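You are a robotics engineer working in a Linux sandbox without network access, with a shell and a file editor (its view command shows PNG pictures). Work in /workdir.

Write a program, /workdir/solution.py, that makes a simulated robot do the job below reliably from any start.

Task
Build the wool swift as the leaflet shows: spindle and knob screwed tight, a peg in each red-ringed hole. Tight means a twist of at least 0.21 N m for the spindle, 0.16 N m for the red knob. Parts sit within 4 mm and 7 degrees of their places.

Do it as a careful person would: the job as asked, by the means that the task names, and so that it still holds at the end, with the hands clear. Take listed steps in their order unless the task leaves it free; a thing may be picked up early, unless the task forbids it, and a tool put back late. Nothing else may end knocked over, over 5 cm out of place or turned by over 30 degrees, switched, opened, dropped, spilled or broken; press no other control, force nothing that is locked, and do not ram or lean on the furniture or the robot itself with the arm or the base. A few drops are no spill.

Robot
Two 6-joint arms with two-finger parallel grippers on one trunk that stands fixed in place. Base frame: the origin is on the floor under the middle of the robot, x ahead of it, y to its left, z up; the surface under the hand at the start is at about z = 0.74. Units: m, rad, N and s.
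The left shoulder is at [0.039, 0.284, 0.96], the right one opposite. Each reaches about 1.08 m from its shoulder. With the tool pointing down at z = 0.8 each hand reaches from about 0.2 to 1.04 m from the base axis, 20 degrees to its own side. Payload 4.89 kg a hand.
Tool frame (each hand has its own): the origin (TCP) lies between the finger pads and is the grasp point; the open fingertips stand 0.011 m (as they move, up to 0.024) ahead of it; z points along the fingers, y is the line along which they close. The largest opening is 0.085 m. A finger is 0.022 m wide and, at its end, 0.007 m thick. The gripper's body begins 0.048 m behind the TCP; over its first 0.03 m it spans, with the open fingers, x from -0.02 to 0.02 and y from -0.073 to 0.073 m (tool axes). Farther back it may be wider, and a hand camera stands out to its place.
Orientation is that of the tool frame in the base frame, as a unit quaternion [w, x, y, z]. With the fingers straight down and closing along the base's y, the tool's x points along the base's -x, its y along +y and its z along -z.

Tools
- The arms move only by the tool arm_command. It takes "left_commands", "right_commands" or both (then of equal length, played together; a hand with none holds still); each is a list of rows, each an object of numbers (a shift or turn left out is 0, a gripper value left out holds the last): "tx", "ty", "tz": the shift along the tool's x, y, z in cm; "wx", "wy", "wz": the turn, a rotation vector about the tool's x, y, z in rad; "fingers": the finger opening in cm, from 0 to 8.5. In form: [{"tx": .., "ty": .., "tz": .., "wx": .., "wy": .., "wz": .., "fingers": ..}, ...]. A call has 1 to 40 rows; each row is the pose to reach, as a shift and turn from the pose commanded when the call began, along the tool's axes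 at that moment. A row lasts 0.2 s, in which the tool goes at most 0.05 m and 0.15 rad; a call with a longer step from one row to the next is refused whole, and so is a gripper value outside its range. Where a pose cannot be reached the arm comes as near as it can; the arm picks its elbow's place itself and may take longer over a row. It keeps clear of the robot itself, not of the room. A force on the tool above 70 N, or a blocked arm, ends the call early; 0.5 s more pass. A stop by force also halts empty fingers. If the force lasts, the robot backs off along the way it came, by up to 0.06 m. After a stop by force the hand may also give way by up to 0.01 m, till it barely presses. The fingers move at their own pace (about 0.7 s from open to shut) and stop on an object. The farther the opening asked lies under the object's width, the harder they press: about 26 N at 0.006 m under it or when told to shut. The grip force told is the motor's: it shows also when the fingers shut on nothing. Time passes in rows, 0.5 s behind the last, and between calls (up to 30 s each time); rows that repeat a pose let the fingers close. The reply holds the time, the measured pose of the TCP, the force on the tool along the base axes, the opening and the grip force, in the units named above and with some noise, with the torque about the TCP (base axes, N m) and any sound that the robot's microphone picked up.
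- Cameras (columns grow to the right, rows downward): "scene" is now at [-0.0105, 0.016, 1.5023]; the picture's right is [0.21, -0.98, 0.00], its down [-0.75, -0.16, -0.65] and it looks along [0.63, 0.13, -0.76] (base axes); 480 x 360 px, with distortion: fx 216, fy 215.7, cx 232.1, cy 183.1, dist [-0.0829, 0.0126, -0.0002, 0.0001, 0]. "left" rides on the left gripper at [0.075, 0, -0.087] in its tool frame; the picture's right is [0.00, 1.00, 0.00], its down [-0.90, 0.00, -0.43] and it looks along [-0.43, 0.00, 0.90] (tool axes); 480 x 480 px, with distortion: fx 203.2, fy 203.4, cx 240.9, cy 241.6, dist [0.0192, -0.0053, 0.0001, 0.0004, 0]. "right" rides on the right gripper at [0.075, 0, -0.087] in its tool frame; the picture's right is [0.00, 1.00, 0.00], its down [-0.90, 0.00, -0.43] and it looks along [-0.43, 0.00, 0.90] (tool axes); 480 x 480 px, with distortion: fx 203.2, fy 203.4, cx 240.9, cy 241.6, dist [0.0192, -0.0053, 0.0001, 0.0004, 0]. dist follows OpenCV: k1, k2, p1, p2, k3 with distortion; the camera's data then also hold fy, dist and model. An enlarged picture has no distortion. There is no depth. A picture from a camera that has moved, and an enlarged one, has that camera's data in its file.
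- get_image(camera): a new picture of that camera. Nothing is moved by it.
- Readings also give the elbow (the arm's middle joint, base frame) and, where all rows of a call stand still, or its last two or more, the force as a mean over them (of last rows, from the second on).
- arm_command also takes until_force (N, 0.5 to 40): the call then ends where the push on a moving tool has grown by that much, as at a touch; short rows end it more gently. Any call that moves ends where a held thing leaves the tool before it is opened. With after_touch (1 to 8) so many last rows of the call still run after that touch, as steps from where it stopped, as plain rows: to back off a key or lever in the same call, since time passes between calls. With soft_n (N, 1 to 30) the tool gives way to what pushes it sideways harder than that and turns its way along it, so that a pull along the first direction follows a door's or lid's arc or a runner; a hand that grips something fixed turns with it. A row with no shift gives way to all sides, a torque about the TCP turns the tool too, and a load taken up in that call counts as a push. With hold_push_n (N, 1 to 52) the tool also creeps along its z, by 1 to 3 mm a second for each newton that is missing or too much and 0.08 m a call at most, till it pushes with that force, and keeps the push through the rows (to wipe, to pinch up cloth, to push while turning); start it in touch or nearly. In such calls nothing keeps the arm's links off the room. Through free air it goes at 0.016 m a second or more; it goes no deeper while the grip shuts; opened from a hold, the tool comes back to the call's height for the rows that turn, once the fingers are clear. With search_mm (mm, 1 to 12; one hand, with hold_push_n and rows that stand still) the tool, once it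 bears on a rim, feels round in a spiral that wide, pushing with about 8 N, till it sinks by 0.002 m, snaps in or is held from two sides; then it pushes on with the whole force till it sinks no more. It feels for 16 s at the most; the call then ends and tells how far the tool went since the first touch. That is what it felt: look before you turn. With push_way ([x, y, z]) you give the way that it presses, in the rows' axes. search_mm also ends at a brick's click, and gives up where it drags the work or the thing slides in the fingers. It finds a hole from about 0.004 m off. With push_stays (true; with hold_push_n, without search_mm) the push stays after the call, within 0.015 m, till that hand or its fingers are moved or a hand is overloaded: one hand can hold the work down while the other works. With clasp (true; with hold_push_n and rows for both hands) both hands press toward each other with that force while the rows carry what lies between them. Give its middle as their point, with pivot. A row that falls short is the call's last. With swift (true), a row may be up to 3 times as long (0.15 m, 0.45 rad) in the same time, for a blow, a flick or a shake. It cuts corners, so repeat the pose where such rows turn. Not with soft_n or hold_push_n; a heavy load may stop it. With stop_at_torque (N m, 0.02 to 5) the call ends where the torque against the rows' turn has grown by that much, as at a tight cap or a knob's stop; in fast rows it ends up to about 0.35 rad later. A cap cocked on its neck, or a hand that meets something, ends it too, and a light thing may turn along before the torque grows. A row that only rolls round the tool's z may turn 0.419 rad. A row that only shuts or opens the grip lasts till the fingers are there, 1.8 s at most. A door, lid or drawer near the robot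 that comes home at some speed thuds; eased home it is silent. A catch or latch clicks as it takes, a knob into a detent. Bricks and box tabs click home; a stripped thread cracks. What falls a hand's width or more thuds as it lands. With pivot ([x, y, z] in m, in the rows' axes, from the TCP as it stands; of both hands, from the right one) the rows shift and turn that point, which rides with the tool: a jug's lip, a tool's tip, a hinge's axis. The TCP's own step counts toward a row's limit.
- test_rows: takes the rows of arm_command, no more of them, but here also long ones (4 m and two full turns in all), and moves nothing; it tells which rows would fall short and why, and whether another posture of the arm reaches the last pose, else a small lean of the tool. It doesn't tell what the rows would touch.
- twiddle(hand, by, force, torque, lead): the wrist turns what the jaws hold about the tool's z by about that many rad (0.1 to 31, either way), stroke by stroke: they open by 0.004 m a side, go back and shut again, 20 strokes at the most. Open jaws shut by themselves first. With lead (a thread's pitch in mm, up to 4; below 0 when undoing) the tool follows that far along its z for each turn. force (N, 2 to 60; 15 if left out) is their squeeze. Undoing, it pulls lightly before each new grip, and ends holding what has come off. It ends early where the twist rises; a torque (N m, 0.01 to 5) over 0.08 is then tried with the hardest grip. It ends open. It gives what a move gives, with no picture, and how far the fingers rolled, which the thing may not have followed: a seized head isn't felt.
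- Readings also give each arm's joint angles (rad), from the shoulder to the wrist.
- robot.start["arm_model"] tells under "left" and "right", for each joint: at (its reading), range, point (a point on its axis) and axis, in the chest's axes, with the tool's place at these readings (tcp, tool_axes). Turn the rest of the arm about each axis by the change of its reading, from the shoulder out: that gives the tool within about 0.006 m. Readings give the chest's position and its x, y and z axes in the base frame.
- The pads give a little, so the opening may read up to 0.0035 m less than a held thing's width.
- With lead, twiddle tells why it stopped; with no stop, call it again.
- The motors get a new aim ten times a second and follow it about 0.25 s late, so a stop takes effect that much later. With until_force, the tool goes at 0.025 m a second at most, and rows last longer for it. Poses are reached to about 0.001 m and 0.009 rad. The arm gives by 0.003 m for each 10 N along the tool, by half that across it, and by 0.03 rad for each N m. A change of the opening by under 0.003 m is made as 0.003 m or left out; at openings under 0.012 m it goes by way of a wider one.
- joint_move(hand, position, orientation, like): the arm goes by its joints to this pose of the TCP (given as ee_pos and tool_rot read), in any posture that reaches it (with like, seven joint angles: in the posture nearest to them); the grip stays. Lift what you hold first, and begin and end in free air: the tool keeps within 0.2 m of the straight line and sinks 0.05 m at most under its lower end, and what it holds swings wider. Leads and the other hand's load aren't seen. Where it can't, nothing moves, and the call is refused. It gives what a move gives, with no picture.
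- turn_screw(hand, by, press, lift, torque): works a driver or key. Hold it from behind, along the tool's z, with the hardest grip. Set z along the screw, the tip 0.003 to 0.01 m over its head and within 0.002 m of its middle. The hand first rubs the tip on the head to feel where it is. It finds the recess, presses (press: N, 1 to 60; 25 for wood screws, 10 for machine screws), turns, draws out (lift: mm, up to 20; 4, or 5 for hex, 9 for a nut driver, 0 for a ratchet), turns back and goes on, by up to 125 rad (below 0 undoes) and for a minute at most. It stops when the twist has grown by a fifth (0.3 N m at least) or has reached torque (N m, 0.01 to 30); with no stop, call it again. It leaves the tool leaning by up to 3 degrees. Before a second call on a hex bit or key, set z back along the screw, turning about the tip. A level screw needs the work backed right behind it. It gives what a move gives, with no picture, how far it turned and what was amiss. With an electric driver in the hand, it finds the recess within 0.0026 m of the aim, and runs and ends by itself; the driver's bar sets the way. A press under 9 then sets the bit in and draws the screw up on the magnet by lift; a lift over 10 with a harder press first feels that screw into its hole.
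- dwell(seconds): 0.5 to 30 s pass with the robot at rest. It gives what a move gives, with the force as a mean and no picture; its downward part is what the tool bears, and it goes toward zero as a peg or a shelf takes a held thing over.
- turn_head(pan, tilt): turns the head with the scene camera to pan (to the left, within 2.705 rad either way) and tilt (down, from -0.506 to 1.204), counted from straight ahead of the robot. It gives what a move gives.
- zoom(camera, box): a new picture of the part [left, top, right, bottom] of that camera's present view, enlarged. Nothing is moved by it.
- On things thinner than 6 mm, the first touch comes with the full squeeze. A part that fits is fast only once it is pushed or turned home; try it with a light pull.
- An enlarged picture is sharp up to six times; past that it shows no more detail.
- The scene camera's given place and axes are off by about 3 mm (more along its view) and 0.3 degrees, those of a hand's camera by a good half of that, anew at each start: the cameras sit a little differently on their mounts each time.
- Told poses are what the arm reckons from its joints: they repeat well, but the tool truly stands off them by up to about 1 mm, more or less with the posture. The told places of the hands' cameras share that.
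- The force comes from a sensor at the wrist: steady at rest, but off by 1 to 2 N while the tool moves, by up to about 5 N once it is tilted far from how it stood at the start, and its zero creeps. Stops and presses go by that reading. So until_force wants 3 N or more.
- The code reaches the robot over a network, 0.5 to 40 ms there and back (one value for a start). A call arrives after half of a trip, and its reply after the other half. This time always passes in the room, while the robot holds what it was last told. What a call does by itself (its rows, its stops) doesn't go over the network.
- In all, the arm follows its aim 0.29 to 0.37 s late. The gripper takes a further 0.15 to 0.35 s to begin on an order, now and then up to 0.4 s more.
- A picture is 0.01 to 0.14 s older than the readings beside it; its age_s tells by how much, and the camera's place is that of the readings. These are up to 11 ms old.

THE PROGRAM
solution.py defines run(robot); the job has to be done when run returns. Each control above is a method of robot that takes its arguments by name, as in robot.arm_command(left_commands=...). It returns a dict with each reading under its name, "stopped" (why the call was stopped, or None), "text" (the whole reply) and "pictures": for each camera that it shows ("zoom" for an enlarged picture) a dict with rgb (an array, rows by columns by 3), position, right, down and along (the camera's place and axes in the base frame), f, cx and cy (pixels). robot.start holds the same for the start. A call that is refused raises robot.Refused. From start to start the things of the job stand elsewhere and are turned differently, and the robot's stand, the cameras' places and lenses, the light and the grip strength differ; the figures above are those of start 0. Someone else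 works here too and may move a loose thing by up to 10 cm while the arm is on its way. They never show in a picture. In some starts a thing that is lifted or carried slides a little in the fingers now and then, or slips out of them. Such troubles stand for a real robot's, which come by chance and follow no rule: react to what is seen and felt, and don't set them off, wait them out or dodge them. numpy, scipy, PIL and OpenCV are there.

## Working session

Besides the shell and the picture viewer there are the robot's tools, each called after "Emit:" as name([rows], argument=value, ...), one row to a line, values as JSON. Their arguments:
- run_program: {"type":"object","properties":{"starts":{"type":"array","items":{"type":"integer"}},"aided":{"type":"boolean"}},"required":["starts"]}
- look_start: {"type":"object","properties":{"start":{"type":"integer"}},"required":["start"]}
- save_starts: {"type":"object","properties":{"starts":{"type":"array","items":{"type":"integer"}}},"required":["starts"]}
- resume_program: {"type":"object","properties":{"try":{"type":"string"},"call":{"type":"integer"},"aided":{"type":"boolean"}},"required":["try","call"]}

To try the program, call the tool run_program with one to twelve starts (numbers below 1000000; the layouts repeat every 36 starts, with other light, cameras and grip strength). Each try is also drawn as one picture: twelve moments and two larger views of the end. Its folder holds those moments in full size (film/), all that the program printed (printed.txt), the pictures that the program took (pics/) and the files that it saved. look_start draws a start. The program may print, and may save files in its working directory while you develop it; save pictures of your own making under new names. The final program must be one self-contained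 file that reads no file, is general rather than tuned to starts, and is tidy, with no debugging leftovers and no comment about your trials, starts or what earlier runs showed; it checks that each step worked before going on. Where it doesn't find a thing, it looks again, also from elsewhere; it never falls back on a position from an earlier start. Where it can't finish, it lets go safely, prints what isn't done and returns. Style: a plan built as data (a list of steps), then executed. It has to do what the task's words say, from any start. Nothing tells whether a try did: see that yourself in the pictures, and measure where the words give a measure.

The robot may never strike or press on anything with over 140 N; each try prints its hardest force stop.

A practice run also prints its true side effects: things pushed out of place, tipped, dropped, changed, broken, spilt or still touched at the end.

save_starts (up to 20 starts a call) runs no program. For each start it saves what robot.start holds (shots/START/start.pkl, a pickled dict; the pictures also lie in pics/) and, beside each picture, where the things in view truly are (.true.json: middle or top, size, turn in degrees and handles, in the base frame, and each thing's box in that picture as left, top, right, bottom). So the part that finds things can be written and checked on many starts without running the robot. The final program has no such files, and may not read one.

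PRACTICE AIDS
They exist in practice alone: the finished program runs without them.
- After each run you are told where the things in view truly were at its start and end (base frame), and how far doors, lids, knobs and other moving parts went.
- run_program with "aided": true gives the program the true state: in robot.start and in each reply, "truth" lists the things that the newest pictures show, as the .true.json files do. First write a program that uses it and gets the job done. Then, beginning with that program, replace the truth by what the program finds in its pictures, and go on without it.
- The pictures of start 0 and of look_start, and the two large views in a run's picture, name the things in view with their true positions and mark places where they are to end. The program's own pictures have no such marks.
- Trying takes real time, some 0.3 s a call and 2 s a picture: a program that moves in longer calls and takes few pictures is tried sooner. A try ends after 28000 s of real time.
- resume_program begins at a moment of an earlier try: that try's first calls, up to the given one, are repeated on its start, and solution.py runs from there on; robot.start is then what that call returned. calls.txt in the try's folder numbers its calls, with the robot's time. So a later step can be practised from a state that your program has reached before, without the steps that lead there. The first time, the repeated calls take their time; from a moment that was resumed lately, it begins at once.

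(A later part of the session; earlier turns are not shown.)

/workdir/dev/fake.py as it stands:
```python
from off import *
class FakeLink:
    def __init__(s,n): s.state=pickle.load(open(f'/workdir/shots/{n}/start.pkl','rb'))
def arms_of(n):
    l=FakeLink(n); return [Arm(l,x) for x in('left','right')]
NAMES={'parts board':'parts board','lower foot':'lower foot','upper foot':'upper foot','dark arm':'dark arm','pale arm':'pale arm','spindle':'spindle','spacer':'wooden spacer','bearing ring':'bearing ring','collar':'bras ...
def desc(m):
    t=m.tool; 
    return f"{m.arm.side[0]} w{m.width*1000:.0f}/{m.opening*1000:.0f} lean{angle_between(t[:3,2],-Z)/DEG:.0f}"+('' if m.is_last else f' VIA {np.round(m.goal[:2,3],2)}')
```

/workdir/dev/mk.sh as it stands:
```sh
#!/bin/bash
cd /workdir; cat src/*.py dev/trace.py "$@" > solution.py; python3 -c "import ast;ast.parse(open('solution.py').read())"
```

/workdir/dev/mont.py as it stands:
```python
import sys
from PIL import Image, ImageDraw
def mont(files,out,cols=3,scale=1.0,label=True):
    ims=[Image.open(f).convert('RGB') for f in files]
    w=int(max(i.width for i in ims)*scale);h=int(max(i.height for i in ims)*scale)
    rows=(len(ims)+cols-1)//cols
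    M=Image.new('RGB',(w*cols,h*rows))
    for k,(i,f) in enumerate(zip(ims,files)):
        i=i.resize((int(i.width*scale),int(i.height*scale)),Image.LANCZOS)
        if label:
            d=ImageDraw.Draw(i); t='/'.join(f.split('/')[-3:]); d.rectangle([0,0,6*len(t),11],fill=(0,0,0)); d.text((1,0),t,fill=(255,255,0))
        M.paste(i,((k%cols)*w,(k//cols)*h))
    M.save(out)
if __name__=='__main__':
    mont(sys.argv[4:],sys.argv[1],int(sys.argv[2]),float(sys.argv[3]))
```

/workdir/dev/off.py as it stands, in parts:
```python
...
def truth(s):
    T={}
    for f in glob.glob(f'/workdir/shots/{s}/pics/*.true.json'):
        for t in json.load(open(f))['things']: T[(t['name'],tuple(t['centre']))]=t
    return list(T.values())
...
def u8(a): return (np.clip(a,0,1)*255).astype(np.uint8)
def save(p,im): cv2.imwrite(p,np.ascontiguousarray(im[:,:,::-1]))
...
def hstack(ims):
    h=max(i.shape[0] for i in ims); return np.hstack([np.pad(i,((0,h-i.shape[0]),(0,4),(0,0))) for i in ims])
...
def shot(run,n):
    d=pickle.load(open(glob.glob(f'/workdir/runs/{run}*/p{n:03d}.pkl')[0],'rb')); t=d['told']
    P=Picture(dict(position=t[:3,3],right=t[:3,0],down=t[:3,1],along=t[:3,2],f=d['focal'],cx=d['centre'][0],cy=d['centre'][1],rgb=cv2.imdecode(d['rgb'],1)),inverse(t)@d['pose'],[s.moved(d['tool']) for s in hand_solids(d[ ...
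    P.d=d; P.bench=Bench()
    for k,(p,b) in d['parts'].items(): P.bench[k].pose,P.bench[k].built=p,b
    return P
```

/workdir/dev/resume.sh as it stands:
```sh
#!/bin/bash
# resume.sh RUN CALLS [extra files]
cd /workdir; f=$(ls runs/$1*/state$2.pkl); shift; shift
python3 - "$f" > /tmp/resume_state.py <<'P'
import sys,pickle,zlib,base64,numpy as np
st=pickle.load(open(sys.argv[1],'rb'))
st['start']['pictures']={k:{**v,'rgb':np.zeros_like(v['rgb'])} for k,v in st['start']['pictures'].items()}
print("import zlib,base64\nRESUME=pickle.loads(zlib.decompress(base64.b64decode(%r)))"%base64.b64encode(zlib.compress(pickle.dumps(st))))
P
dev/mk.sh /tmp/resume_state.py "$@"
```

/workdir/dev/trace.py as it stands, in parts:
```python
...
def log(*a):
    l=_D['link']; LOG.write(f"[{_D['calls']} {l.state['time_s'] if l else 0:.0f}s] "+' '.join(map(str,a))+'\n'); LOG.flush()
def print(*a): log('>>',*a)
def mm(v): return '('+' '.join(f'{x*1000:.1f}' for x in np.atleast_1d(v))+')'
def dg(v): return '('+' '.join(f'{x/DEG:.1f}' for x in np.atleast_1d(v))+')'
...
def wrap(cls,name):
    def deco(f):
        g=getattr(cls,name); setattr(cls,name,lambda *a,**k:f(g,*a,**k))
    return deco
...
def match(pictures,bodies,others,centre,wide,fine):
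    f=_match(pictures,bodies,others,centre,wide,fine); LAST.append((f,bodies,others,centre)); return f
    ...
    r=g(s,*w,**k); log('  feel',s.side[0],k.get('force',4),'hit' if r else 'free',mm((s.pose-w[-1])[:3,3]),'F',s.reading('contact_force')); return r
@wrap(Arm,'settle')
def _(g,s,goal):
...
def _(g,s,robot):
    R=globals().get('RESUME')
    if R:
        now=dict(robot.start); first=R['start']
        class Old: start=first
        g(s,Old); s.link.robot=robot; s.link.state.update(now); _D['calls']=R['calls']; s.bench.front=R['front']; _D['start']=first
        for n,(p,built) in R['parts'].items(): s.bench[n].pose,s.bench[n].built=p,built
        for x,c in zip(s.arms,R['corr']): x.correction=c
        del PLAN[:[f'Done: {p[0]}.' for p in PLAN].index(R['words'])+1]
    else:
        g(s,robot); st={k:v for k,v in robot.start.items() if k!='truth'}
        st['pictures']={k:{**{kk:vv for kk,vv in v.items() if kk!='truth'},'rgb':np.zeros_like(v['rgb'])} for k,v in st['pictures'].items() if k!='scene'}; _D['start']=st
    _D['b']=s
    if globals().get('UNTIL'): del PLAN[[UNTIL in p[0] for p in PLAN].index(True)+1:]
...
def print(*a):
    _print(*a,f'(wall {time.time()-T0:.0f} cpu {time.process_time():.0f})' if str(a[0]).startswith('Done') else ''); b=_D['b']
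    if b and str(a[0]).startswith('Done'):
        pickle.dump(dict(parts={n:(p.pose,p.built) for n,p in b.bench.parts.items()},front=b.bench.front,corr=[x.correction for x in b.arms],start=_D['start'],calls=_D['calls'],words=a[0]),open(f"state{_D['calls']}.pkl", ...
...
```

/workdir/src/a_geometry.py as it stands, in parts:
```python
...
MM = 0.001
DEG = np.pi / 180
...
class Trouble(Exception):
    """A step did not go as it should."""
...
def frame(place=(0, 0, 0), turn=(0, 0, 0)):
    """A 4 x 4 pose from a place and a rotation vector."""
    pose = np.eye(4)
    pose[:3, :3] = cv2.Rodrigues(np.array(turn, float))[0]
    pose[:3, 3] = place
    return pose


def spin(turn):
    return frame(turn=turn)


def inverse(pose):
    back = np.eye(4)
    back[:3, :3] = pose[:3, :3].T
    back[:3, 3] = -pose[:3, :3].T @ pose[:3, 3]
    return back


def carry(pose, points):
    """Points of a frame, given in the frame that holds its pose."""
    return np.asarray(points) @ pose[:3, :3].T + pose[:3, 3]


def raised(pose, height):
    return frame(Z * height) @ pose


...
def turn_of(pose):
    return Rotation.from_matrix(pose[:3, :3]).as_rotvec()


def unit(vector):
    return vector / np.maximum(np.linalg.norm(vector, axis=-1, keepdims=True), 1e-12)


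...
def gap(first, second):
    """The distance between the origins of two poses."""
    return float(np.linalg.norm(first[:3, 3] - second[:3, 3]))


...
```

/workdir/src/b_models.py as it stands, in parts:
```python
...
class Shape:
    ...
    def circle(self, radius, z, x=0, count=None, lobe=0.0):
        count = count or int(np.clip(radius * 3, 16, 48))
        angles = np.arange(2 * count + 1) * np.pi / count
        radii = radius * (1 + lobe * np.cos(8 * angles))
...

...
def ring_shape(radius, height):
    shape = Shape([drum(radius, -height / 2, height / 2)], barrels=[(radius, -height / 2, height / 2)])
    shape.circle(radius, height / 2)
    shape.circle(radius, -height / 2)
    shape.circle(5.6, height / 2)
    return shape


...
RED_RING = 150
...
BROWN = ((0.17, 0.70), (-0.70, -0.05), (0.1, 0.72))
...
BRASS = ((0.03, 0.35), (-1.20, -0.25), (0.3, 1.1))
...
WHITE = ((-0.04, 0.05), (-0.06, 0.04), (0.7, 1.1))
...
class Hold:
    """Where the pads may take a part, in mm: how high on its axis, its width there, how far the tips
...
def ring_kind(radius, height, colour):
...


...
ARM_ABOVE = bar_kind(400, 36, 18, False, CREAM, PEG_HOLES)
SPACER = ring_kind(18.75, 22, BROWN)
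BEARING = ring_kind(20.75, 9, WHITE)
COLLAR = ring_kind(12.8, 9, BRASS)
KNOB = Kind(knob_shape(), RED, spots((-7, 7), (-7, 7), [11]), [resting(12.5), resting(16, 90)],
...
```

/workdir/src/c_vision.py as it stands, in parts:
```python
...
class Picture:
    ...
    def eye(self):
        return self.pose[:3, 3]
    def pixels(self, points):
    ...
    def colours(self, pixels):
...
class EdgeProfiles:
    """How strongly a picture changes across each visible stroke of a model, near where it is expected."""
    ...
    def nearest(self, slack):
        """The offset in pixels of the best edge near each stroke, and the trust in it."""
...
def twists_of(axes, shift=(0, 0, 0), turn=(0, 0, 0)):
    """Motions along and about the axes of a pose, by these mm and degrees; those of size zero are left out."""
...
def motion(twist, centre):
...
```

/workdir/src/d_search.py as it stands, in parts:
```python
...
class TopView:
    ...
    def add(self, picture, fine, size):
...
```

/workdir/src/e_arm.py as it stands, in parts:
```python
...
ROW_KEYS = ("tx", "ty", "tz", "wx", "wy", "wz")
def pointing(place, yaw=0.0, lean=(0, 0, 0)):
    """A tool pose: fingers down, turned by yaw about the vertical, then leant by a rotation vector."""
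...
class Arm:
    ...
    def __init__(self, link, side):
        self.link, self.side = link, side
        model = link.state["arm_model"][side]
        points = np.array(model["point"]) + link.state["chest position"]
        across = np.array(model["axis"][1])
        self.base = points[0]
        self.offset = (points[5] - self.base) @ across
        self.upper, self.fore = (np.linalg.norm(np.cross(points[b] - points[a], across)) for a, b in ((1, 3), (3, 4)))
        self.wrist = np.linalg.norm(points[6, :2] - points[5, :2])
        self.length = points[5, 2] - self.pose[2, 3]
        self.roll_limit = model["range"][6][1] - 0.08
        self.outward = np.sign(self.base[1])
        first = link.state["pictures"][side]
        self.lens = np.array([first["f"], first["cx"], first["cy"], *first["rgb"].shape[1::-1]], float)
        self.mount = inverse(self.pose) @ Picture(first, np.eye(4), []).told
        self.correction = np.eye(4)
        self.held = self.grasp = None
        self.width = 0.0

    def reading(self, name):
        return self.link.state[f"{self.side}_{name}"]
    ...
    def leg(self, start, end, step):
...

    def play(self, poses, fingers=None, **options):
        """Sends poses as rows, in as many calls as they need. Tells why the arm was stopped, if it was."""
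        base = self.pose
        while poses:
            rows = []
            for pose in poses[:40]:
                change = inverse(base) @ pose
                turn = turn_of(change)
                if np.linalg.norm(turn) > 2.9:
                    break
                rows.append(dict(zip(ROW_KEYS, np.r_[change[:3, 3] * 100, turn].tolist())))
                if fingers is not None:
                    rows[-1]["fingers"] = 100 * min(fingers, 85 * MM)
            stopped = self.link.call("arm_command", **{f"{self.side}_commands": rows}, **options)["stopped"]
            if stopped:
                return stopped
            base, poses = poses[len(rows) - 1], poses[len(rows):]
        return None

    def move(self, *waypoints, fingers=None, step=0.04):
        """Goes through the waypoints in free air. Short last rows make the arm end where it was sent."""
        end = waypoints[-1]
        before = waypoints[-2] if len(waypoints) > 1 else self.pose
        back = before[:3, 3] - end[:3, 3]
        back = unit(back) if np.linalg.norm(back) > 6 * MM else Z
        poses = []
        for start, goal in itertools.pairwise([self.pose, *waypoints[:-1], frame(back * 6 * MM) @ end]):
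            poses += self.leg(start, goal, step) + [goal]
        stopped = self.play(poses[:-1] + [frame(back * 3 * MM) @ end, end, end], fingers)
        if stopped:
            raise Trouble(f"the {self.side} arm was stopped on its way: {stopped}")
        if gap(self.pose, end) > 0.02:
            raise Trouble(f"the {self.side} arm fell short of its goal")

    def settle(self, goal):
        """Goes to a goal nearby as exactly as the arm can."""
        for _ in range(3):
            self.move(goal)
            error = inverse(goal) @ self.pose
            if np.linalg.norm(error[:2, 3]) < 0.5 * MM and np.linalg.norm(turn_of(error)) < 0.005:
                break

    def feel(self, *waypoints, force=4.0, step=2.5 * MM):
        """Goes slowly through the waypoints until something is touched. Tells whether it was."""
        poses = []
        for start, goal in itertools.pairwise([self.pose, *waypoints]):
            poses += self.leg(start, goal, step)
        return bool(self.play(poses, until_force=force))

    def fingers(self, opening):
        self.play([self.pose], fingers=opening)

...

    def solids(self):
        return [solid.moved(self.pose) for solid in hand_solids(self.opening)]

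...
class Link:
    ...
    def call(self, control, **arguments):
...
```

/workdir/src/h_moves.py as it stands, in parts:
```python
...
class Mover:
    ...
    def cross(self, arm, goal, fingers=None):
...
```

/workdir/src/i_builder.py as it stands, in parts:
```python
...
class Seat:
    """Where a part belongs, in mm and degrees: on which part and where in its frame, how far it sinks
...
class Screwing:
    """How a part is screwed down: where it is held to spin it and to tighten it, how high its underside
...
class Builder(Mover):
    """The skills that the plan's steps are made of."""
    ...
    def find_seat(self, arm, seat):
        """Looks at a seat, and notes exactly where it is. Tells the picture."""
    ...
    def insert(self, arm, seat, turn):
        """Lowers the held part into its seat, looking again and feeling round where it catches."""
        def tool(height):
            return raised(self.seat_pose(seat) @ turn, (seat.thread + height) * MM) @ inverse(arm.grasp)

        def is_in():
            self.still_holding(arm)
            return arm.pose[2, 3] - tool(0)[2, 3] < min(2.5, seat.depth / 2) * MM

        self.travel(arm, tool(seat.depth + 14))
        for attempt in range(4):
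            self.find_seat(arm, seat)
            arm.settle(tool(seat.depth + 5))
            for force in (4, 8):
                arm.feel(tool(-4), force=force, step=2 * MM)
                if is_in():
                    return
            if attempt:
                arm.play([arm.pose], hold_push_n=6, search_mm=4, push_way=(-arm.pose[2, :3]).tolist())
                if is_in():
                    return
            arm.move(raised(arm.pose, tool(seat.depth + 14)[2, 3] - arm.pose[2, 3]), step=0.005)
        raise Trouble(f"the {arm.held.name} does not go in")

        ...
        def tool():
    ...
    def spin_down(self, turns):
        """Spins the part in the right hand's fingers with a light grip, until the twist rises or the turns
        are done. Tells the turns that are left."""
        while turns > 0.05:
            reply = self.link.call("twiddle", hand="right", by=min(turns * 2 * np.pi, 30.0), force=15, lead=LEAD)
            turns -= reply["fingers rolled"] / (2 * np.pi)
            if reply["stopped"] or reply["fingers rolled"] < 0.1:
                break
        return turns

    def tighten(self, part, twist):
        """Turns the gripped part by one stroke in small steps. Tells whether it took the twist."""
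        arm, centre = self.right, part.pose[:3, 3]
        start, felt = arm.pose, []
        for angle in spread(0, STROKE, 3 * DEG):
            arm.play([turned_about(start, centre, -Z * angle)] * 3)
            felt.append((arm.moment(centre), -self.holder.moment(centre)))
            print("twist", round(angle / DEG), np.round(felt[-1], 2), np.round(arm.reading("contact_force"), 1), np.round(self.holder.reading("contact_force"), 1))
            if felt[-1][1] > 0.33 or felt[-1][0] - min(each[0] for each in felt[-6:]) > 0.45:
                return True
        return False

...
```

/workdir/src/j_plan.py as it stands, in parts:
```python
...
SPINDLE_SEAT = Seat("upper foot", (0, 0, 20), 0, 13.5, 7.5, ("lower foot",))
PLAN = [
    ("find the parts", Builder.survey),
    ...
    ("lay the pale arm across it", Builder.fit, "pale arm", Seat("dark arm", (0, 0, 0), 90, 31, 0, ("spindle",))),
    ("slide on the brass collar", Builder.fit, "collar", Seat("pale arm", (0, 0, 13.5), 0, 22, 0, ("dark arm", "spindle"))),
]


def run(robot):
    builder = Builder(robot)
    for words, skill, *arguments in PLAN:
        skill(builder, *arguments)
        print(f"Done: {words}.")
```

```bash
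cd /workdir && cat > /tmp/x1.py <<'E'
def run(robot):
    b=Builder(robot); a=b.left; L=b.link
    g=pointing((0.5,0.13,0.95),0.3); a.move(g)
    def e(ref): x=inverse(ref)@a.pose; return mm(x[:3,3])+dg(turn_of(x))
    def rows(*r,**k): return L.call('arm_command',left_commands=[dict(x) for x in r],**k)
    log('first',e(g)); g=a.pose
    for i in range(3): L.call('dwell',seconds=0.5); log('dwell',e(g),a.reading('torque'))
    for i in range(3): rows({'tx':0}); log('zero',e(g))
    for i in range(4): rows({'tz':-0.6},{'tz':-0.3},{'tz':0},{'tz':0}); log('updown',e(g))
    for i in range(5): rows({'tz':0.2}); log('down2',e(g))
    for i in range(5): rows({'tx':0.03}); log('x.3',e(g))
    for i in range(5): rows({'tx':-0.03}); log('x-.3',e(g))
    for i in range(5): rows({'ty':0.03}); log('y.3',e(g))
    for i in range(5): rows({'ty':-0.03}); log('y-.3',e(g))
    for i in range(4): rows(*[{'tz':0.2*k} for k in range(1,8)],until_force=4); log('feel14',e(g))
    for r in ({'wz':0.41,'tz':0.008},{'wz':0.41}):
        try: rows(r); log('roll ok',r,e(g))
        except Trouble as t: log(t)
    T=[]
    for i in range(12): L.call('dwell',seconds=0.5); T.append([*a.reading('torque'),*a.reading('contact_force')])
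    log(np.std(T,0))
    T=[]
    for i in range(8): L.call('dwell',seconds=1.5); T.append([*a.reading('torque'),*a.reading('contact_force')])
    log(np.std(T,0))
E
dev/mk.sh /tmp/x1.py
cat > dev/m15.py <<'E'
from fake import *
from scipy.optimize import minimize
def offs(P,shape,pose,others):
    v=EdgeProfiles(P,[(shape,pose)],others,1.5*MM); o,t=v.nearest(0.6*MM); return v,o,t
for name,shots in (('spacer',(4,5,7)),('bearing ring',(8,9,13))):
  for n in shots:
    P=shot('023',n); part=P.bench[name]; T=[t for t in P.d['truth'] if name in t['name']][0]
    pose=frame(np.array(T['centre'])+(0.001,0,0)); 
    if name=='bearing ring': pose[2,3]=0.7685 if n<13 else 0.8065
    R,H=(18.75,22) if name=='spacer' else (20.75,9)
    f=match([P],[(part.kind.shape,pose)],[],pose[:3,3],twists_of(np.eye(4),(4,4,0)),twists_of(np.eye(4),(0,0,3)))
    print(name,n,T['size'],T['centre'],mm((f.motion@pose)[:3,3]),f.support)
    p=f.motion@pose
    ang=np.linspace(0,2*np.pi,72,endpoint=False); rs=np.arange(2,24,0.1)
    pts=np.array([[(r*np.cos(a),r*np.sin(a),H/2) for a in ang] for r in rs])*MM
    c=P.colours(P.pixels(carry(p,pts))); g=np.linalg.norm(np.gradient(c,axis=0),axis=-1).mean(1)*10
    print('  ',[f'{rs[i]:.1f}:{g[i]:.2f}' for i in range(3,len(rs)-3) if g[i]==g[i-3:i+4].max() and g[i]>0.05])
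ims=[]
for n in (5,9,12,16):
    P=shot('023',n); ims.append(u8(P.rgb))
save('/tmp/a.png',hstack(ims))
E
cd dev; python3 m15.py; cd ..; python3 dev/mont.py /tmp/a.png 3 0.65 runs/023_start1/ov0{05,06,09,12,13,16}.jpg
```

```text
spacer 4 [0.036, 0.038, 0.022] [0.669, -0.144, 0.775] (668.2 -144.0 777.1) 0.9874706933190553
   ['3.6:0.67', '4.9:0.15', '5.6:0.67', '18.7:1.18']
spacer 5 [0.036, 0.038, 0.022] [0.669, -0.144, 0.775] (668.4 -143.8 776.7) 0.9789696395333118
   ['3.3:0.55', '5.0:0.17', '5.6:0.54', '18.7:1.52', '20.1:0.09', '20.8:0.08', '21.6:0.07', '22.9:0.13']
spacer 7 [0.036, 0.038, 0.022] [0.501, 0.132, 0.791] (500.4 131.6 793.9) 0.8846153846068787
   ['4.6:0.27', '5.6:0.75', '14.0:0.08', '18.8:0.55', '19.7:0.17', '22.7:0.08']
bearing ring 8 [0.04, 0.042, 0.009] [0.638, -0.082, 0.768] (638.5 -82.3 770.7) 0.9421645110180004
   ['3.7:0.54', '4.8:0.75', '5.6:0.11', '20.8:0.99', '21.7:0.07', '23.1:0.06']
bearing ring 9 [0.04, 0.042, 0.009] [0.638, -0.082, 0.768] (638.5 -82.3 770.0) 0.9773154054945491
   ['3.4:0.51', '5.1:0.57', '20.8:1.20', '21.9:0.09', '22.4:0.08', '22.8:0.08', '23.3:0.07']
bearing ring 13 [0.04, 0.042, 0.009] [0.501, 0.132, 0.806] (500.4 131.4 809.2) 0.8988579441959178
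   ['3.7:0.23', '4.6:0.53', '5.6:0.77', '10.4:0.07', '15.5:0.06', '17.8:0.05', '20.8:0.92', '23.2:0.30']
```

Emit:
run_program(starts=[1], aided=true)

```text
start 1: the program ran to its end; ended at 75 s after 62 calls; force stops 0; side effects: none; picture: runs/024_start1/film.png
truly, at the start (base frame, m): lower foot middle [0.813, 0.265, 0.753], turned -166.0 degrees; upper foot middle [0.719, 0.091, 0.753], turned -34.0 degrees; wooden spacer middle [0.669, -0.144, 0.775], turned -90.0 degrees; bearing ring middle [0.638, -0.082, 0.768], turned -90.0 degrees; dark arm middle [0.878, 0.43, 0.749], turned 9.0 degrees; pale arm middle [0.822, 0.638, 0.749], turned 5.0 degrees; brass collar middle [0.589, -0.145, 0.768], turned -90.0 degrees; peg middle [0.848, -0.081, 0.798], turned -90.0 degrees; peg middle [0.849, -0.141, 0.798], turned -90.0 degrees; peg middle [0.793, -0.081, 0.798], turned -90.0 degrees; peg middle [0.794, -0.141, 0.798], turned -90.0 degrees; spindle middle [0.842, -0.254, 0.753], turned -178.0 degrees; red knob middle [0.734, -0.146, 0.776], turned -90.0 degrees; parts board middle [0.713, -0.112, 0.752], turned -90.0 degrees
truly, at the end (base frame, m): lower foot middle [0.813, 0.265, 0.753], turned -166.0 degrees; upper foot middle [0.719, 0.091, 0.753], turned -34.0 degrees; wooden spacer middle [0.669, -0.144, 0.775], turned -90.0 degrees; bearing ring middle [0.638, -0.082, 0.768], turned -90.0 degrees; dark arm middle [0.878, 0.43, 0.749], turned 9.0 degrees; pale arm middle [0.822, 0.638, 0.749], turned 5.0 degrees; brass collar middle [0.589, -0.145, 0.768], turned -90.0 degrees; peg middle [0.848, -0.081, 0.798], turned -90.0 degrees; peg middle [0.849, -0.141, 0.798], turned -90.0 degrees; peg middle [0.793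, -0.081, 0.798], turned -90.0 degrees; peg middle [0.794, -0.141, 0.798], turned -90.0 degrees; spindle middle [0.842, -0.254, 0.753], turned -178.0 degrees; red knob middle [0.734, -0.146, 0.776], turned -90.0 degrees; parts board middle [0.713, -0.112, 0.752], turned -90.0 degrees
```

```bash
cd /workdir; cat runs/024*/log.txt | cut -d']' -f2- | cut -c1-170
```

```text
 first (0.2 -0.3 0.2)(-0.0 0.0 0.1)
 dwell (-0.1 0.1 0.0)(0.0 0.0 0.0) [-0.01, 0.04, 0.01]
 dwell (-0.1 0.1 0.0)(0.0 0.0 0.0) [-0.01, 0.05, 0.01]
 dwell (-0.1 0.1 0.0)(0.0 0.0 0.0) [0.03, 0.05, 0.01]
 zero (-0.1 0.1 0.0)(0.0 0.0 0.0)
 zero (-0.1 0.1 0.0)(0.0 0.0 0.0)
 zero (-0.1 0.1 0.0)(0.0 0.0 0.0)
 updown (-0.1 0.1 -0.2)(0.0 0.0 0.0)
 updown (-0.1 -0.0 -0.5)(0.0 0.0 0.0)
 updown (-0.1 -0.0 -0.2)(0.0 0.0 0.0)
 updown (-0.1 0.7 -0.5)(0.0 0.0 0.0)
 down2 (-0.0 0.8 1.6)(0.0 0.0 0.0)
 down2 (-0.1 0.6 3.5)(0.0 0.0 0.0)
 down2 (-0.1 0.5 5.6)(0.0 0.0 0.0)
 down2 (-0.2 0.6 7.5)(0.0 0.0 0.0)
 down2 (-0.2 0.7 9.6)(0.0 0.0 0.0)
 x.3 (-0.2 0.7 9.6)(0.0 0.0 0.0)
 x.3 (-0.2 0.7 9.6)(0.0 0.0 0.0)
 x.3 (0.9 0.5 9.7)(0.0 0.0 0.0)
 x.3 (0.8 0.5 9.7)(0.0 0.0 0.0)
 x.3 (0.8 0.5 9.7)(0.0 0.0 0.0)
 x-.3 (0.8 0.5 9.7)(0.0 0.0 0.0)
 x-.3 (0.8 0.5 9.7)(0.0 0.0 0.0)
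 x-.3 (0.8 0.5 9.7)(0.0 0.0 0.0)
 x-.3 (-0.2 0.8 9.4)(0.0 0.0 0.0)
 x-.3 (-0.1 0.8 9.5)(0.0 0.0 0.0)
 y.3 (-0.1 0.8 9.5)(0.0 0.0 0.0)
 y.3 (-0.1 0.8 9.5)(0.0 0.0 0.0)
 y.3 (-0.1 1.6 9.5)(0.0 0.0 0.0)
 y.3 (-0.2 1.5 9.5)(0.0 0.0 0.0)
 y.3 (-0.2 1.5 9.5)(0.0 0.0 0.0)
 y-.3 (-0.2 1.5 9.5)(0.0 0.0 0.0)
 y-.3 (-0.2 1.5 9.5)(0.0 0.0 0.0)
 y-.3 (-0.2 1.5 9.5)(0.0 0.0 0.0)
 y-.3 (-0.2 0.4 9.7)(0.0 0.0 0.0)
 y-.3 (-0.1 0.4 9.8)(0.0 0.0 0.0)
 feel14 (0.2 0.5 23.4)(0.0 0.0 0.0)
 feel14 (-0.0 0.4 37.5)(0.0 0.0 0.0)
 feel14 (-0.1 0.4 51.3)(0.0 0.0 0.0)
 feel14 (-0.1 0.2 65.6)(0.0 0.0 0.0)
 roll ok {'wz': 0.41, 'tz': 0.008} (-0.1 0.2 65.5)(0.1 0.0 23.7)
 roll ok {'wz': 0.41} (-0.1 0.2 65.5)(0.1 0.0 46.9)
 [0.0165 0.0205 0.0028 0.1518 0.1037 0.1656]
 [0.0237 0.0097 0.     0.0857 0.1714 0.1299]
```

View /tmp/a.png

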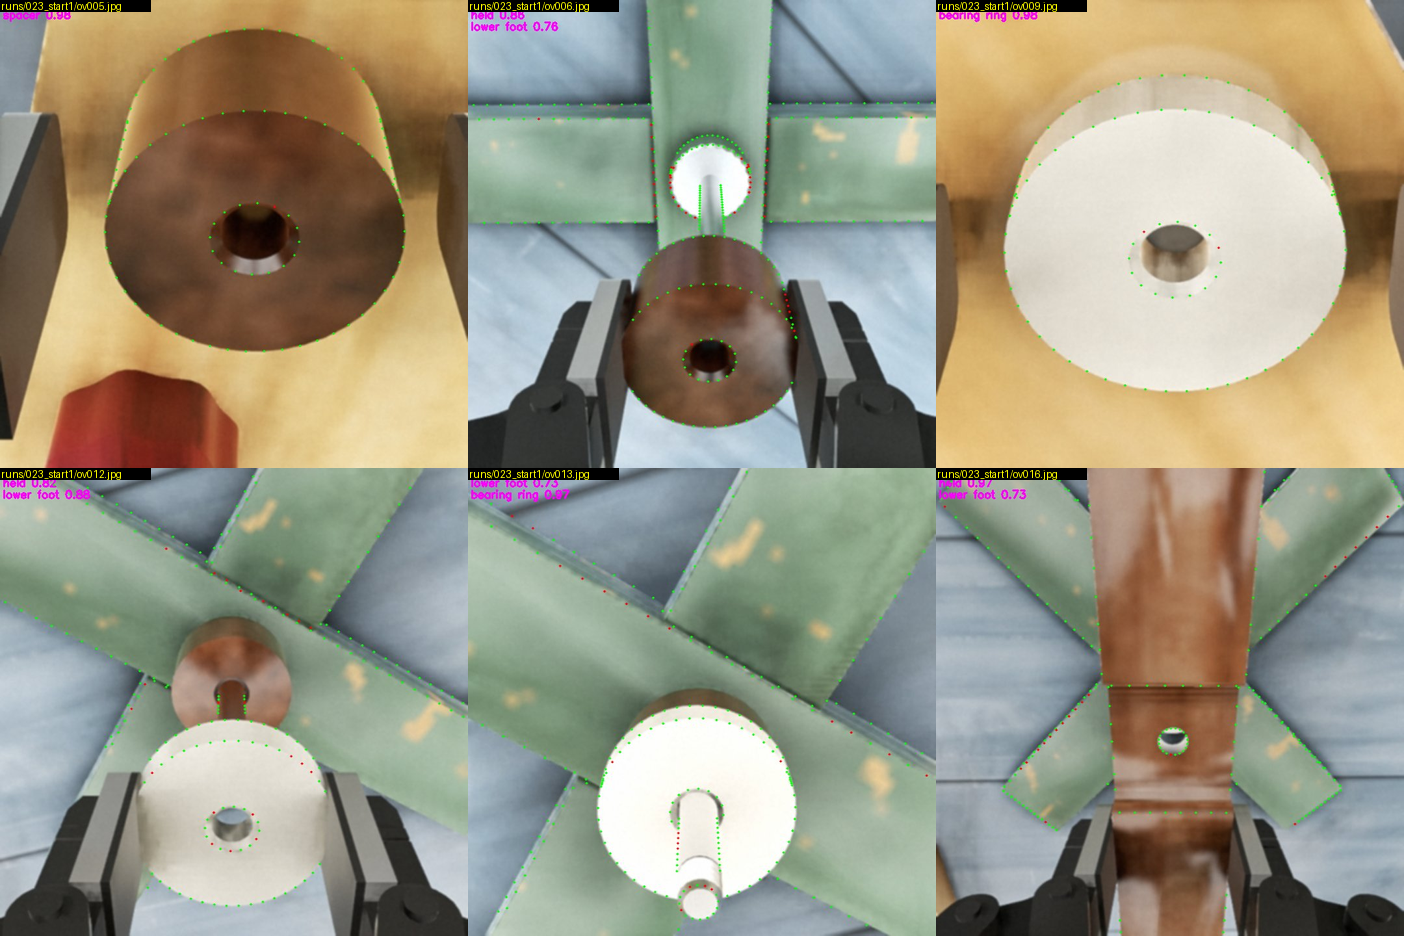

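```bash
cd /workdir/dev && python3 - <<'E'
from off import *
seen=set()
for t in truth(1):
    if t['name'] not in seen: seen.add(t['name']); print(t['name'],t['size'],t['centre'][2],end=' | ')
P=shot('023',16); print([ (t['name'],t['size'],t['centre']) for t in P.d['truth']])
E
cd /workdir && python3 - <<'E'
p='src/b_models.py'; s=open(p).read()
s=s.replace("ring_kind(18.75, 22, BROWN)","ring_kind(19, 22, BROWN)").replace("ring_kind(20.75, 9, WHITE)","ring_kind(21, 9, WHITE)").replace("ring_kind(12.8, 9, BRASS)","ring_kind(13, 9, BRASS)").replace("shape.circle(5.6, height / 2)","shape.circle(5.7, height / 2)")
open(p,'w').write(s)

p='src/e_arm.py'; s=open(p).read()
s=s.replace("""        self.width = 0.0
""","""        self.width = 0.0
        self.aim, self.aim_checks = self.pose, 1
""")
a=s.index("    def play(self"); b=s.index("    def solids(self):")
s=s[:a]+'''    def play(self, poses, fingers=None, **options):
        """Sends poses as rows, in as many calls as they need. Tells why the arm was stopped, if it was."""
        while poses:
            rows = []
            for pose in poses[:40]:
                change = inverse(self.aim) @ pose
                turn = turn_of(change)
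                if np.linalg.norm(turn) > 2.9:
                    break
                rows.append(dict(zip(ROW_KEYS, np.r_[change[:3, 3] * 100, turn].tolist())))
                if fingers is not None:
                    rows[-1]["fingers"] = 100 * min(fingers, 85 * MM)
            stopped = self.link.call("arm_command", **{f"{self.side}_commands": rows}, **options)["stopped"]
            if stopped:
                self.lose_aim()
                return stopped
            self.aim, poses = poses[len(rows) - 1], poses[len(rows):]
        return None

    def lose_aim(self):
        self.aim, self.aim_checks = self.pose, 1

    def check_aim(self):
        """Rows count from the commanded pose, which is not told. In free air the measured one scatters round it."""
        error = inverse(self.aim) @ self.pose
        if np.linalg.norm(error[:3, 3]) > 1.5 * MM or np.linalg.norm(turn_of(error)) > 0.015:
            return self.lose_aim()
        self.aim_checks = min(self.aim_checks + 1, 5)
        self.aim = self.aim @ frame(error[:3, 3] / self.aim_checks, turn_of(error) / self.aim_checks)

    def move(self, *waypoints, fingers=None, step=0.04):
        """Goes through the waypoints in free air. Short last rows make the arm end where it was sent."""
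        end = waypoints[-1]
        before = waypoints[-2] if len(waypoints) > 1 else self.aim
        back = before[:3, 3] - end[:3, 3]
        back = unit(back) if np.linalg.norm(back) > 6 * MM else Z
        poses = []
        for start, goal in itertools.pairwise([self.aim, *waypoints[:-1], frame(back * 6 * MM) @ end]):
            poses += self.leg(start, goal, step)
        stopped = self.play(poses + [frame(back * 3 * MM) @ end, end, end], fingers)
        if stopped:
            raise Trouble(f"the {self.side} arm was stopped on its way: {stopped}")
        self.check_aim()
        if gap(self.pose, end) > 0.02:
            raise Trouble(f"the {self.side} arm fell short of its goal")

    def settle(self, goal):
        """Goes to a goal nearby as exactly as the arm can."""
        for _ in range(3):
            self.move(goal)
            error = inverse(goal) @ self.pose
            if np.linalg.norm(error[:2, 3]) < 0.4 * MM and np.linalg.norm(turn_of(error)) < 0.005:
                break

    def feel(self, *waypoints, force=4.0, step=2.5 * MM):
        """Goes slowly through the waypoints until something is touched. Tells whether it was."""
        poses = []
        for start, goal in itertools.pairwise([self.aim, *waypoints]):
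            poses += self.leg(start, goal, step)
        return bool(self.play(poses, until_force=force))

    def wiggle(self, centre, radius):
        """Presses lightly and rubs along a star, so that a part that has caught on a rim slips in."""
        star = [frame(spin(Z * 135 * DEG * tip)[:3, 0] * radius) @ centre for tip in range(9)] + [centre]
        self.play([raised(pose, -1.2 * MM) for pose in star for _ in range(2)])

    def fingers(self, opening):
        self.play([self.aim], fingers=opening)

    def moment(self, centre):
        """The torque that the hand feels about the vertical through a point."""
        return float((self.reading("torque") + np.cross(self.pose[:3, 3] - centre, self.reading("contact_force")))[2])

'''+s[b:]
open(p,'w').write(s)

p='src/i_builder.py'; s=open(p).read()
a=s.index("        for attempt in range(4):\n            self.find_seat"); b=s.index("            arm.move(raised(arm.pose, tool(seat.depth + 14)")
s=s[:a]+'''        for _ in range(3):
            self.find_seat(arm, seat)
            arm.settle(tool(seat.depth + 5))
            caught_at, radii = np.inf, []
            while True:
                arm.feel(tool(-4), step=2 * MM)
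                if is_in():
                    return
                height = arm.pose[2, 3] - tool(0)[2, 3]
                if height < caught_at - 1.5 * MM:
                    caught_at, radii = height, [1.2 * MM, 2.2 * MM]
                if not radii:
                    break
                arm.wiggle(tool(height / MM), radii.pop(0))
'''+s[b:]
s=s.replace('''            turns -= reply["fingers rolled"] / (2 * np.pi)
''','''            self.right.lose_aim()
            turns -= reply["fingers rolled"] / (2 * np.pi)
''')
s=s.replace("start, felt = arm.pose, []","start, felt = arm.aim, []")
open(p,'w').write(s)

p='src/j_plan.py'; s=open(p).read()
s=s.replace('''("dark arm", "spindle"))),
]''','''("dark arm", "spindle"))),
    ("set the red knob on the spindle", Builder.fit, "knob", KNOB_SEAT),
    ("screw the knob tight", Builder.screw, "knob", KNOB_SEAT, Screwing(Hold(-4, 33, 6), Hold(-4, 33, 6), -12.5, 0.16)),
    ("put in the first peg", Builder.fit, "peg 1", Seat("dark arm", (RED_RING, 0, 9), 0, 15)),
    ("put in the second peg", Builder.fit, "peg 2", Seat("dark arm", (-RED_RING, 0, 9), 0, 15)),
    ("put in the third peg", Builder.fit, "peg 3", Seat("pale arm", (RED_RING, 0, 9), 0, 15)),
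    ("put in the fourth peg", Builder.fit, "peg 4", Seat("pale arm", (-RED_RING, 0, 9), 0, 15)),
]''')
s=s.replace('PLAN = [','KNOB_SEAT = Seat("pale arm", (0, 0, 30.5), 0, 5.5, 7.5, ("dark arm", "spindle"))\nPLAN = [')
open(p,'w').write(s)

p='dev/trace.py'; s=open(p).read()
s=s.replace("s.link.state.update(now);","s.link.state.update(now); [x.lose_aim() for x in s.arms];")
s=s.replace("@wrap(Arm,'settle')","""@wrap(Arm,'wiggle')
def _(g,s,c,r):
    g(s,c,r); log('  wiggle',mm(r),mm((s.pose-c)[:3,3]),'F',s.reading('contact_force'))
@wrap(Arm,'settle')""")
open(p,'w').write(s)
E
echo 'UNTIL="brass collar"' > /tmp/until.py; dev/resume.sh 023 136 /tmp/until.py
```

```text
lower foot [0.26, 0.045, 0.026] 0.753 | upper foot [0.26, 0.045, 0.026] 0.753 | wooden spacer [0.036, 0.038, 0.022] 0.775 | bearing ring [0.04, 0.042, 0.009] 0.768 | dark arm [0.4, 0.036, 0.018] 0.749 | pale arm [0.4, 0.036, 0.018] 0.749 | brass collar [0.025, 0.026, 0.009] 0.768 | peg [0.019, 0.019, 0.101] 0.798 | spindle [0.032, 0.032, 0.106] 0.753 | red knob [0.034, 0.034, 0.025] 0.776 | parts board [0.13, 0.32, 0.024] 0.752 | [('lower foot', [0.26, 0.045, 0.026], [0.501, 0.132, 0.753]), ('upper foot', [0.26, 0.045, 0.026], [0.5, 0.132, 0.753]), ('bearing ring', [0.04, 0.042, 0.009], [0.501, 0.132, 0.806]), ('dark arm', [0.4, 0.036, 0.018], [0.5, 0.132, 0.875]), ('pale arm', [0.4, 0.036, 0.018], [0.822, 0.638, 0.749]), ('brass collar', [0.025, 0.026, 0.009], [0.589, -0.145, 0.768]), ('spindle', [0.032, 0.032, 0.106], [0.501, 0.132, 0.798]), ('parts board', [0.13, 0.32, 0.024], [0.713, -0.112, 0.752])]
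```

Emit:
resume_program(try="023_start1", call=136, aided=true)

```text
start 1: the program ran to its end; ended at 671 s after 68 calls; force stops 0; side effects: none; picture: runs/025_start1/film.png
truly, at the start (base frame, m): lower foot middle [0.813, 0.265, 0.753], turned -166.0 degrees; upper foot middle [0.719, 0.091, 0.753], turned -34.0 degrees; wooden spacer middle [0.669, -0.144, 0.775], turned -90.0 degrees; bearing ring middle [0.638, -0.082, 0.768], turned -90.0 degrees; dark arm middle [0.878, 0.43, 0.749], turned 9.0 degrees; pale arm middle [0.822, 0.638, 0.749], turned 5.0 degrees; brass collar middle [0.589, -0.145, 0.768], turned -90.0 degrees; peg middle [0.848, -0.081, 0.798], turned -90.0 degrees; peg middle [0.849, -0.141, 0.798], turned -90.0 degrees; peg middle [0.793, -0.081, 0.798], turned -90.0 degrees; peg middle [0.794, -0.141, 0.798], turned -90.0 degrees; spindle middle [0.842, -0.254, 0.753], turned -178.0 degrees; red knob middle [0.734, -0.146, 0.776], turned -90.0 degrees; parts board middle [0.713, -0.112, 0.752], turned -90.0 degrees
truly, at the end (base frame, m): lower foot middle [0.5, 0.133, 0.753], turned 134.0 degrees; upper foot middle [0.5, 0.132, 0.753], turned 45.0 degrees; wooden spacer middle [0.5, 0.133, 0.791], turned -61.0 degrees; dark arm middle [0.5, 0.132, 0.82], turned 0.0 degrees; pale arm middle [0.499, 0.132, 0.82], turned -90.0 degrees; brass collar middle [0.499, 0.132, 0.833], turned -45.0 degrees; peg middle [0.793, -0.081, 0.798], turned -90.0 degrees; peg middle [0.794, -0.141, 0.798], turned -90.0 degrees; spindle middle [0.5, 0.133, 0.798], turned -70.0 degrees; red knob middle [0.734, -0.146, 0.776], turned -90.0 degrees; parts board middle [0.713, -0.112, 0.752], turned -90.0 degrees
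[204 671s] >> Done: slide on the brass collar. (wall 588 cpu 7)
```

```bash
cd /workdir; cat runs/025*/log.txt | cut -c1-170
```

```text
[136 0s]   plan bearing ring l w42/58 lean0 yaw-30 [ 0.636 -0.081  0.768] 
[139 534s]   track ov001 bearing ring OK 0.95/73 (3.1 -2.1 0.2) (0.0) err(1.4 -0.6 0.5) 
[139 534s]   plan bearing ring l w42/58 lean0 yaw-30 [ 0.639 -0.083  0.768] 
[141 539s]   feel l 4 free (0.0 0.0 -0.1) F [-0.7, -0.7, 0.5]
[142 539s]   track ov002 bearing ring OK 0.91/73 (0.0 -0.0 0.4) (0.0) err(1.4 -0.7 0.5) 
[143 541s]   shut l (40.8) 24.9
[146 546s]   grasp ov003 bearing ring 0.86/68 (-0.1 -0.4 -0.1) (-0.0 -0.0 0.0) err(0.6 -1.1 0.3)
[146 546s]   track ov003 lower foot OK 0.90/128 (0.6 -0.4 0.2) (0.1) err(1.4 0.0 0.0) yaw0.7 
[148 550s]   settle 2 (-0.0 -0.0 -0.6) (-0.1 0.1 0.1)
[149 556s]   feel l 4 hit (0.8 -0.2 4.3) F [-1.0, -0.8, 0.9]
[152 560s]   track ov004 lower foot OK 0.81/137 (0.1 -0.0 -0.2) (-0.2) err(1.6 0.0 0.0) yaw0.5 
[152 560s]   track ov004 bearing ring OK 1.00/85 (0.1 -0.2 0.4) (0.0) err(0.6 -0.4 0.5) 
[152 560s] >> Done: slide on the bearing ring. (wall 454 cpu 3)
[152 560s]   plan dark arm l w36/52 lean0 yaw9 [0.881 0.429 0.749] 
[154 564s]   track ov005 dark arm OK 0.94/130 (-2.1 -0.7 0.3) (-0.0) err(0.6 -1.4 0.0) yaw0.3 
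[154 564s]   plan dark arm l w36/52 lean0 yaw9 [0.879 0.429 0.749] 
[156 569s]   feel l 4 free (0.2 0.3 -0.4) F [-0.6, -0.7, 0.4]
[157 569s]   track ov006 dark arm OK 0.90/112 (0.6 -0.1 0.4) (-0.0) err(1.2 -1.5 0.0) yaw0.3 
[158 571s]   shut l (36.0) 24.8
[161 578s]   grasp ov007 dark arm 0.91/72 (0.0 -0.8 0.0) (0.0 0.3 0.1) err(1.5 -0.9 -0.2) yaw0.4
[161 578s]   track ov007 lower foot OK 0.87/145 (-0.7 -0.3 0.2) (0.1) err(0.8 -0.3 0.0) yaw0.5 
[164 583s]   settle 3 (-0.0 -0.4 -0.5) (0.1 -0.1 0.1)
[165 586s]   feel l 4 hit (0.3 -0.4 33.4) F [-0.7, -1.5, -1.4]
[166 590s]   wiggle (1.2) (-0.1 0.3 -1.4) F [0.0, -0.7, -1.0]
[167 594s]   feel l 4 hit (0.1 0.1 4.0) F [-0.6, -1.0, 0.6]
[170 598s]   track ov008 lower foot OK 0.77/96 (-0.3 0.5 -0.1) (-0.1) err(0.6 -0.7 0.0) yaw0.4 
[170 598s]   track ov008 dark arm OK 0.85/48 (0.6 -0.3 -0.3) (0.2) err(1.1 -0.3 -0.0) yaw-0.4 
[170 598s] >> Done: slide on the dark arm, notch up. (wall 506 cpu 4)
[170 598s]   plan pale arm l w36/52 lean0 yaw5 [0.824 0.638 0.749] 
[172 603s]   track ov009 pale arm OK 1.00/114 (-1.3 -0.4 0.2) (0.0) err(1.0 -0.9 0.0) yaw0.1 
[172 603s]   plan pale arm l w36/52 lean0 yaw5 [0.823 0.637 0.749] 
[174 608s]   feel l 4 free (-0.1 -0.1 0.5) F [-0.2, -0.7, 0.1]
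[175 608s]   track ov010 pale arm OK 1.00/100 (-0.2 -0.0 0.1) (-0.0) err(0.8 -0.9 0.0) yaw0.1 
[176 611s]   shut l (36.0) 24.0
[179 619s]   grasp ov011 pale arm 0.98/55 (0.5 1.7 -0.1) (-0.0 0.2 0.4) err(1.8 -0.1 0.3) yaw0.2
[179 619s]   track ov011 dark arm OK 0.92/86 (0.6 0.2 -0.0) (0.2) err(1.0 0.2 -0.0) yaw-0.3 
[182 623s]   settle 3 (-0.4 0.3 -0.5) (0.0 0.2 -0.1)
[183 626s]   feel l 4 hit (0.7 -0.3 23.9) F [-0.7, -1.2, -1.3]
[184 631s]   wiggle (1.2) (-0.1 0.0 -1.3) F [0.1, -0.2, -1.6]
[185 634s]   feel l 4 hit (-0.0 -0.1 4.1) F [-0.3, -1.4, -1.2]
[188 637s]   track ov012 dark arm OK 0.87/77 (0.4 0.1 0.0) (0.1) err(1.5 0.4 -0.0) yaw-0.3 
[188 637s]   track ov012 pale arm OK 1.00/33 (-0.5 -0.0 0.1) (-0.1) err(1.9 0.4 -0.0) yaw-0.3 
[188 637s] >> Done: lay the pale arm across it. (wall 562 cpu 5)
[188 637s]   plan collar r w26/42 lean0 yaw-0 [ 0.587 -0.143  0.768] 
[191 649s]   track ov013 collar OK 1.00/64 (2.5 -1.5 0.1) (0.0) err(0.3 0.5 0.5) 
[191 649s]   plan collar r w26/42 lean0 yaw-0 [ 0.589 -0.145  0.768] 
[193 654s]   feel r 4 free (0.3 -0.1 0.4) F [0.2, 0.5, 0.6]
[194 654s]   track ov014 collar OK 1.00/64 (-0.0 0.1 0.6) (0.0) err(0.3 0.6 0.5) 
[195 655s]   shut r (24.8) 24.9
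[198 661s]   grasp ov015 collar 1.00/55 (-0.1 -0.6 -0.1) (0.0 -0.2 0.0) err(1.0 0.4 -0.1)
[198 661s]   track ov015 pale arm OK 0.84/143 (-1.8 -0.1 0.5) (0.0) err(0.7 0.3 -0.0) yaw-0.3 
[200 664s]   settle 2 (0.1 -0.3 -0.6) (-0.2 -0.2 -0.0)
[201 668s]   feel r 4 hit (0.5 0.1 4.1) F [0.4, 0.5, 0.8]
[204 671s]   track ov016 pale arm OK 0.83/140 (0.0 -0.2 0.4) (0.0) err(0.7 0.1 -0.0) yaw-0.2 
[204 671s]   track ov016 collar OK 1.00/58 (0.4 0.3 0.0) (0.0) err(1.1 0.3 0.5) 
[204 671s] >> Done: slide on the brass collar. (wall 588 cpu 7)
```

```bash
cd /workdir && echo 'UNTIL="set the red knob"' > /tmp/until.py; dev/resume.sh 025 204 /tmp/until.py
```

```text
(no output)
```

Emit:
resume_program(try="025_start1", call=204, aided=true)

```text
start 1: the program ran to its end; ended at 699 s after 16 calls; force stops 0; side effects: none; picture: runs/026_start1/film.png
truly, at the start (base frame, m): lower foot middle [0.813, 0.265, 0.753], turned -166.0 degrees; upper foot middle [0.719, 0.091, 0.753], turned -34.0 degrees; wooden spacer middle [0.669, -0.144, 0.775], turned -90.0 degrees; bearing ring middle [0.638, -0.082, 0.768], turned -90.0 degrees; dark arm middle [0.878, 0.43, 0.749], turned 9.0 degrees; pale arm middle [0.822, 0.638, 0.749], turned 5.0 degrees; brass collar middle [0.589, -0.145, 0.768], turned -90.0 degrees; peg middle [0.848, -0.081, 0.798], turned -90.0 degrees; peg middle [0.849, -0.141, 0.798], turned -90.0 degrees; peg middle [0.793, -0.081, 0.798], turned -90.0 degrees; peg middle [0.794, -0.141, 0.798], turned -90.0 degrees; spindle middle [0.842, -0.254, 0.753], turned -178.0 degrees; red knob middle [0.734, -0.146, 0.776], turned -90.0 degrees; parts board middle [0.713, -0.112, 0.752], turned -90.0 degrees
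truly, at the end (base frame, m): lower foot middle [0.499, 0.133, 0.753], turned 135.0 degrees; upper foot middle [0.499, 0.132, 0.753], turned 45.0 degrees; dark arm middle [0.499, 0.132, 0.82], turned 0.0 degrees; pale arm middle [0.499, 0.132, 0.82], turned -90.0 degrees; brass collar middle [0.499, 0.132, 0.833], turned -45.0 degrees; peg middle [0.848, -0.081, 0.798], turned -90.0 degrees; peg middle [0.849, -0.141, 0.798], turned -90.0 degrees; peg middle [0.793, -0.081, 0.798], turned -90.0 degrees; peg middle [0.794, -0.141, 0.798], turned -90.0 degrees; red knob middle [0.499, 0.133, 0.86], turned -63.0 degrees; parts board middle [0.713, -0.112, 0.752], turned -90.0 degrees
[220 699s] >> Done: set the red knob on the spindle. (wall 124 cpu 3)
```

```bash
cd /workdir; cat runs/026*/log.txt | cut -c1-170; python3 dev/mont.py /tmp/a.png 3 0.6 $(ls runs/026*/ov*.jpg | head -6)
```

```text
[204 0s]   plan knob r w33/49 lean0 yaw15 [ 0.732 -0.145  0.776] 
[206 676s]   track ov001 knob OK 0.91/107 (2.1 -1.5 -0.4) (22.9) err(-0.0 -0.2 0.5) 
[206 676s]   plan knob r w33/49 lean0 yaw15 [ 0.734 -0.146  0.776] 
[208 680s]   feel r 4 free (-0.4 -0.5 -0.4) F [0.5, 0.0, 0.5]
[209 680s]   track ov002 knob OK 0.95/102 (0.4 -0.1 -0.3) (-0.4) err(0.4 -0.3 0.5) 
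[210 683s]   shut r (34.0) 24.8
[213 689s]   grasp ov003 knob 0.83/108 (0.1 -0.4 0.3) (0.1 -0.8 -0.4) err(0.3 0.2 -1.0)
[213 689s]   track ov003 pale arm OK 0.90/97 (0.1 0.1 0.1) (-0.1) err(-0.2 0.2 -0.0) yaw0.6 
[216 694s]   settle 3 (-0.3 0.2 0.7) (-0.1 0.1 0.0)
[217 696s]   feel r 4 hit (-0.1 0.5 5.8) F [-0.4, 0.8, -0.7]
[220 699s]   track ov004 pale arm OK 0.74/111 (-0.4 0.1 0.2) (0.3) err(0.4 0.3 -0.0) yaw-0.1 
[220 699s]   track ov004 knob OK 0.88/144 (0.8 0.6 0.8) (4.3) err(1.1 -0.2 -2.0) 
[220 699s] >> Done: set the red knob on the spindle. (wall 124 cpu 3)
```

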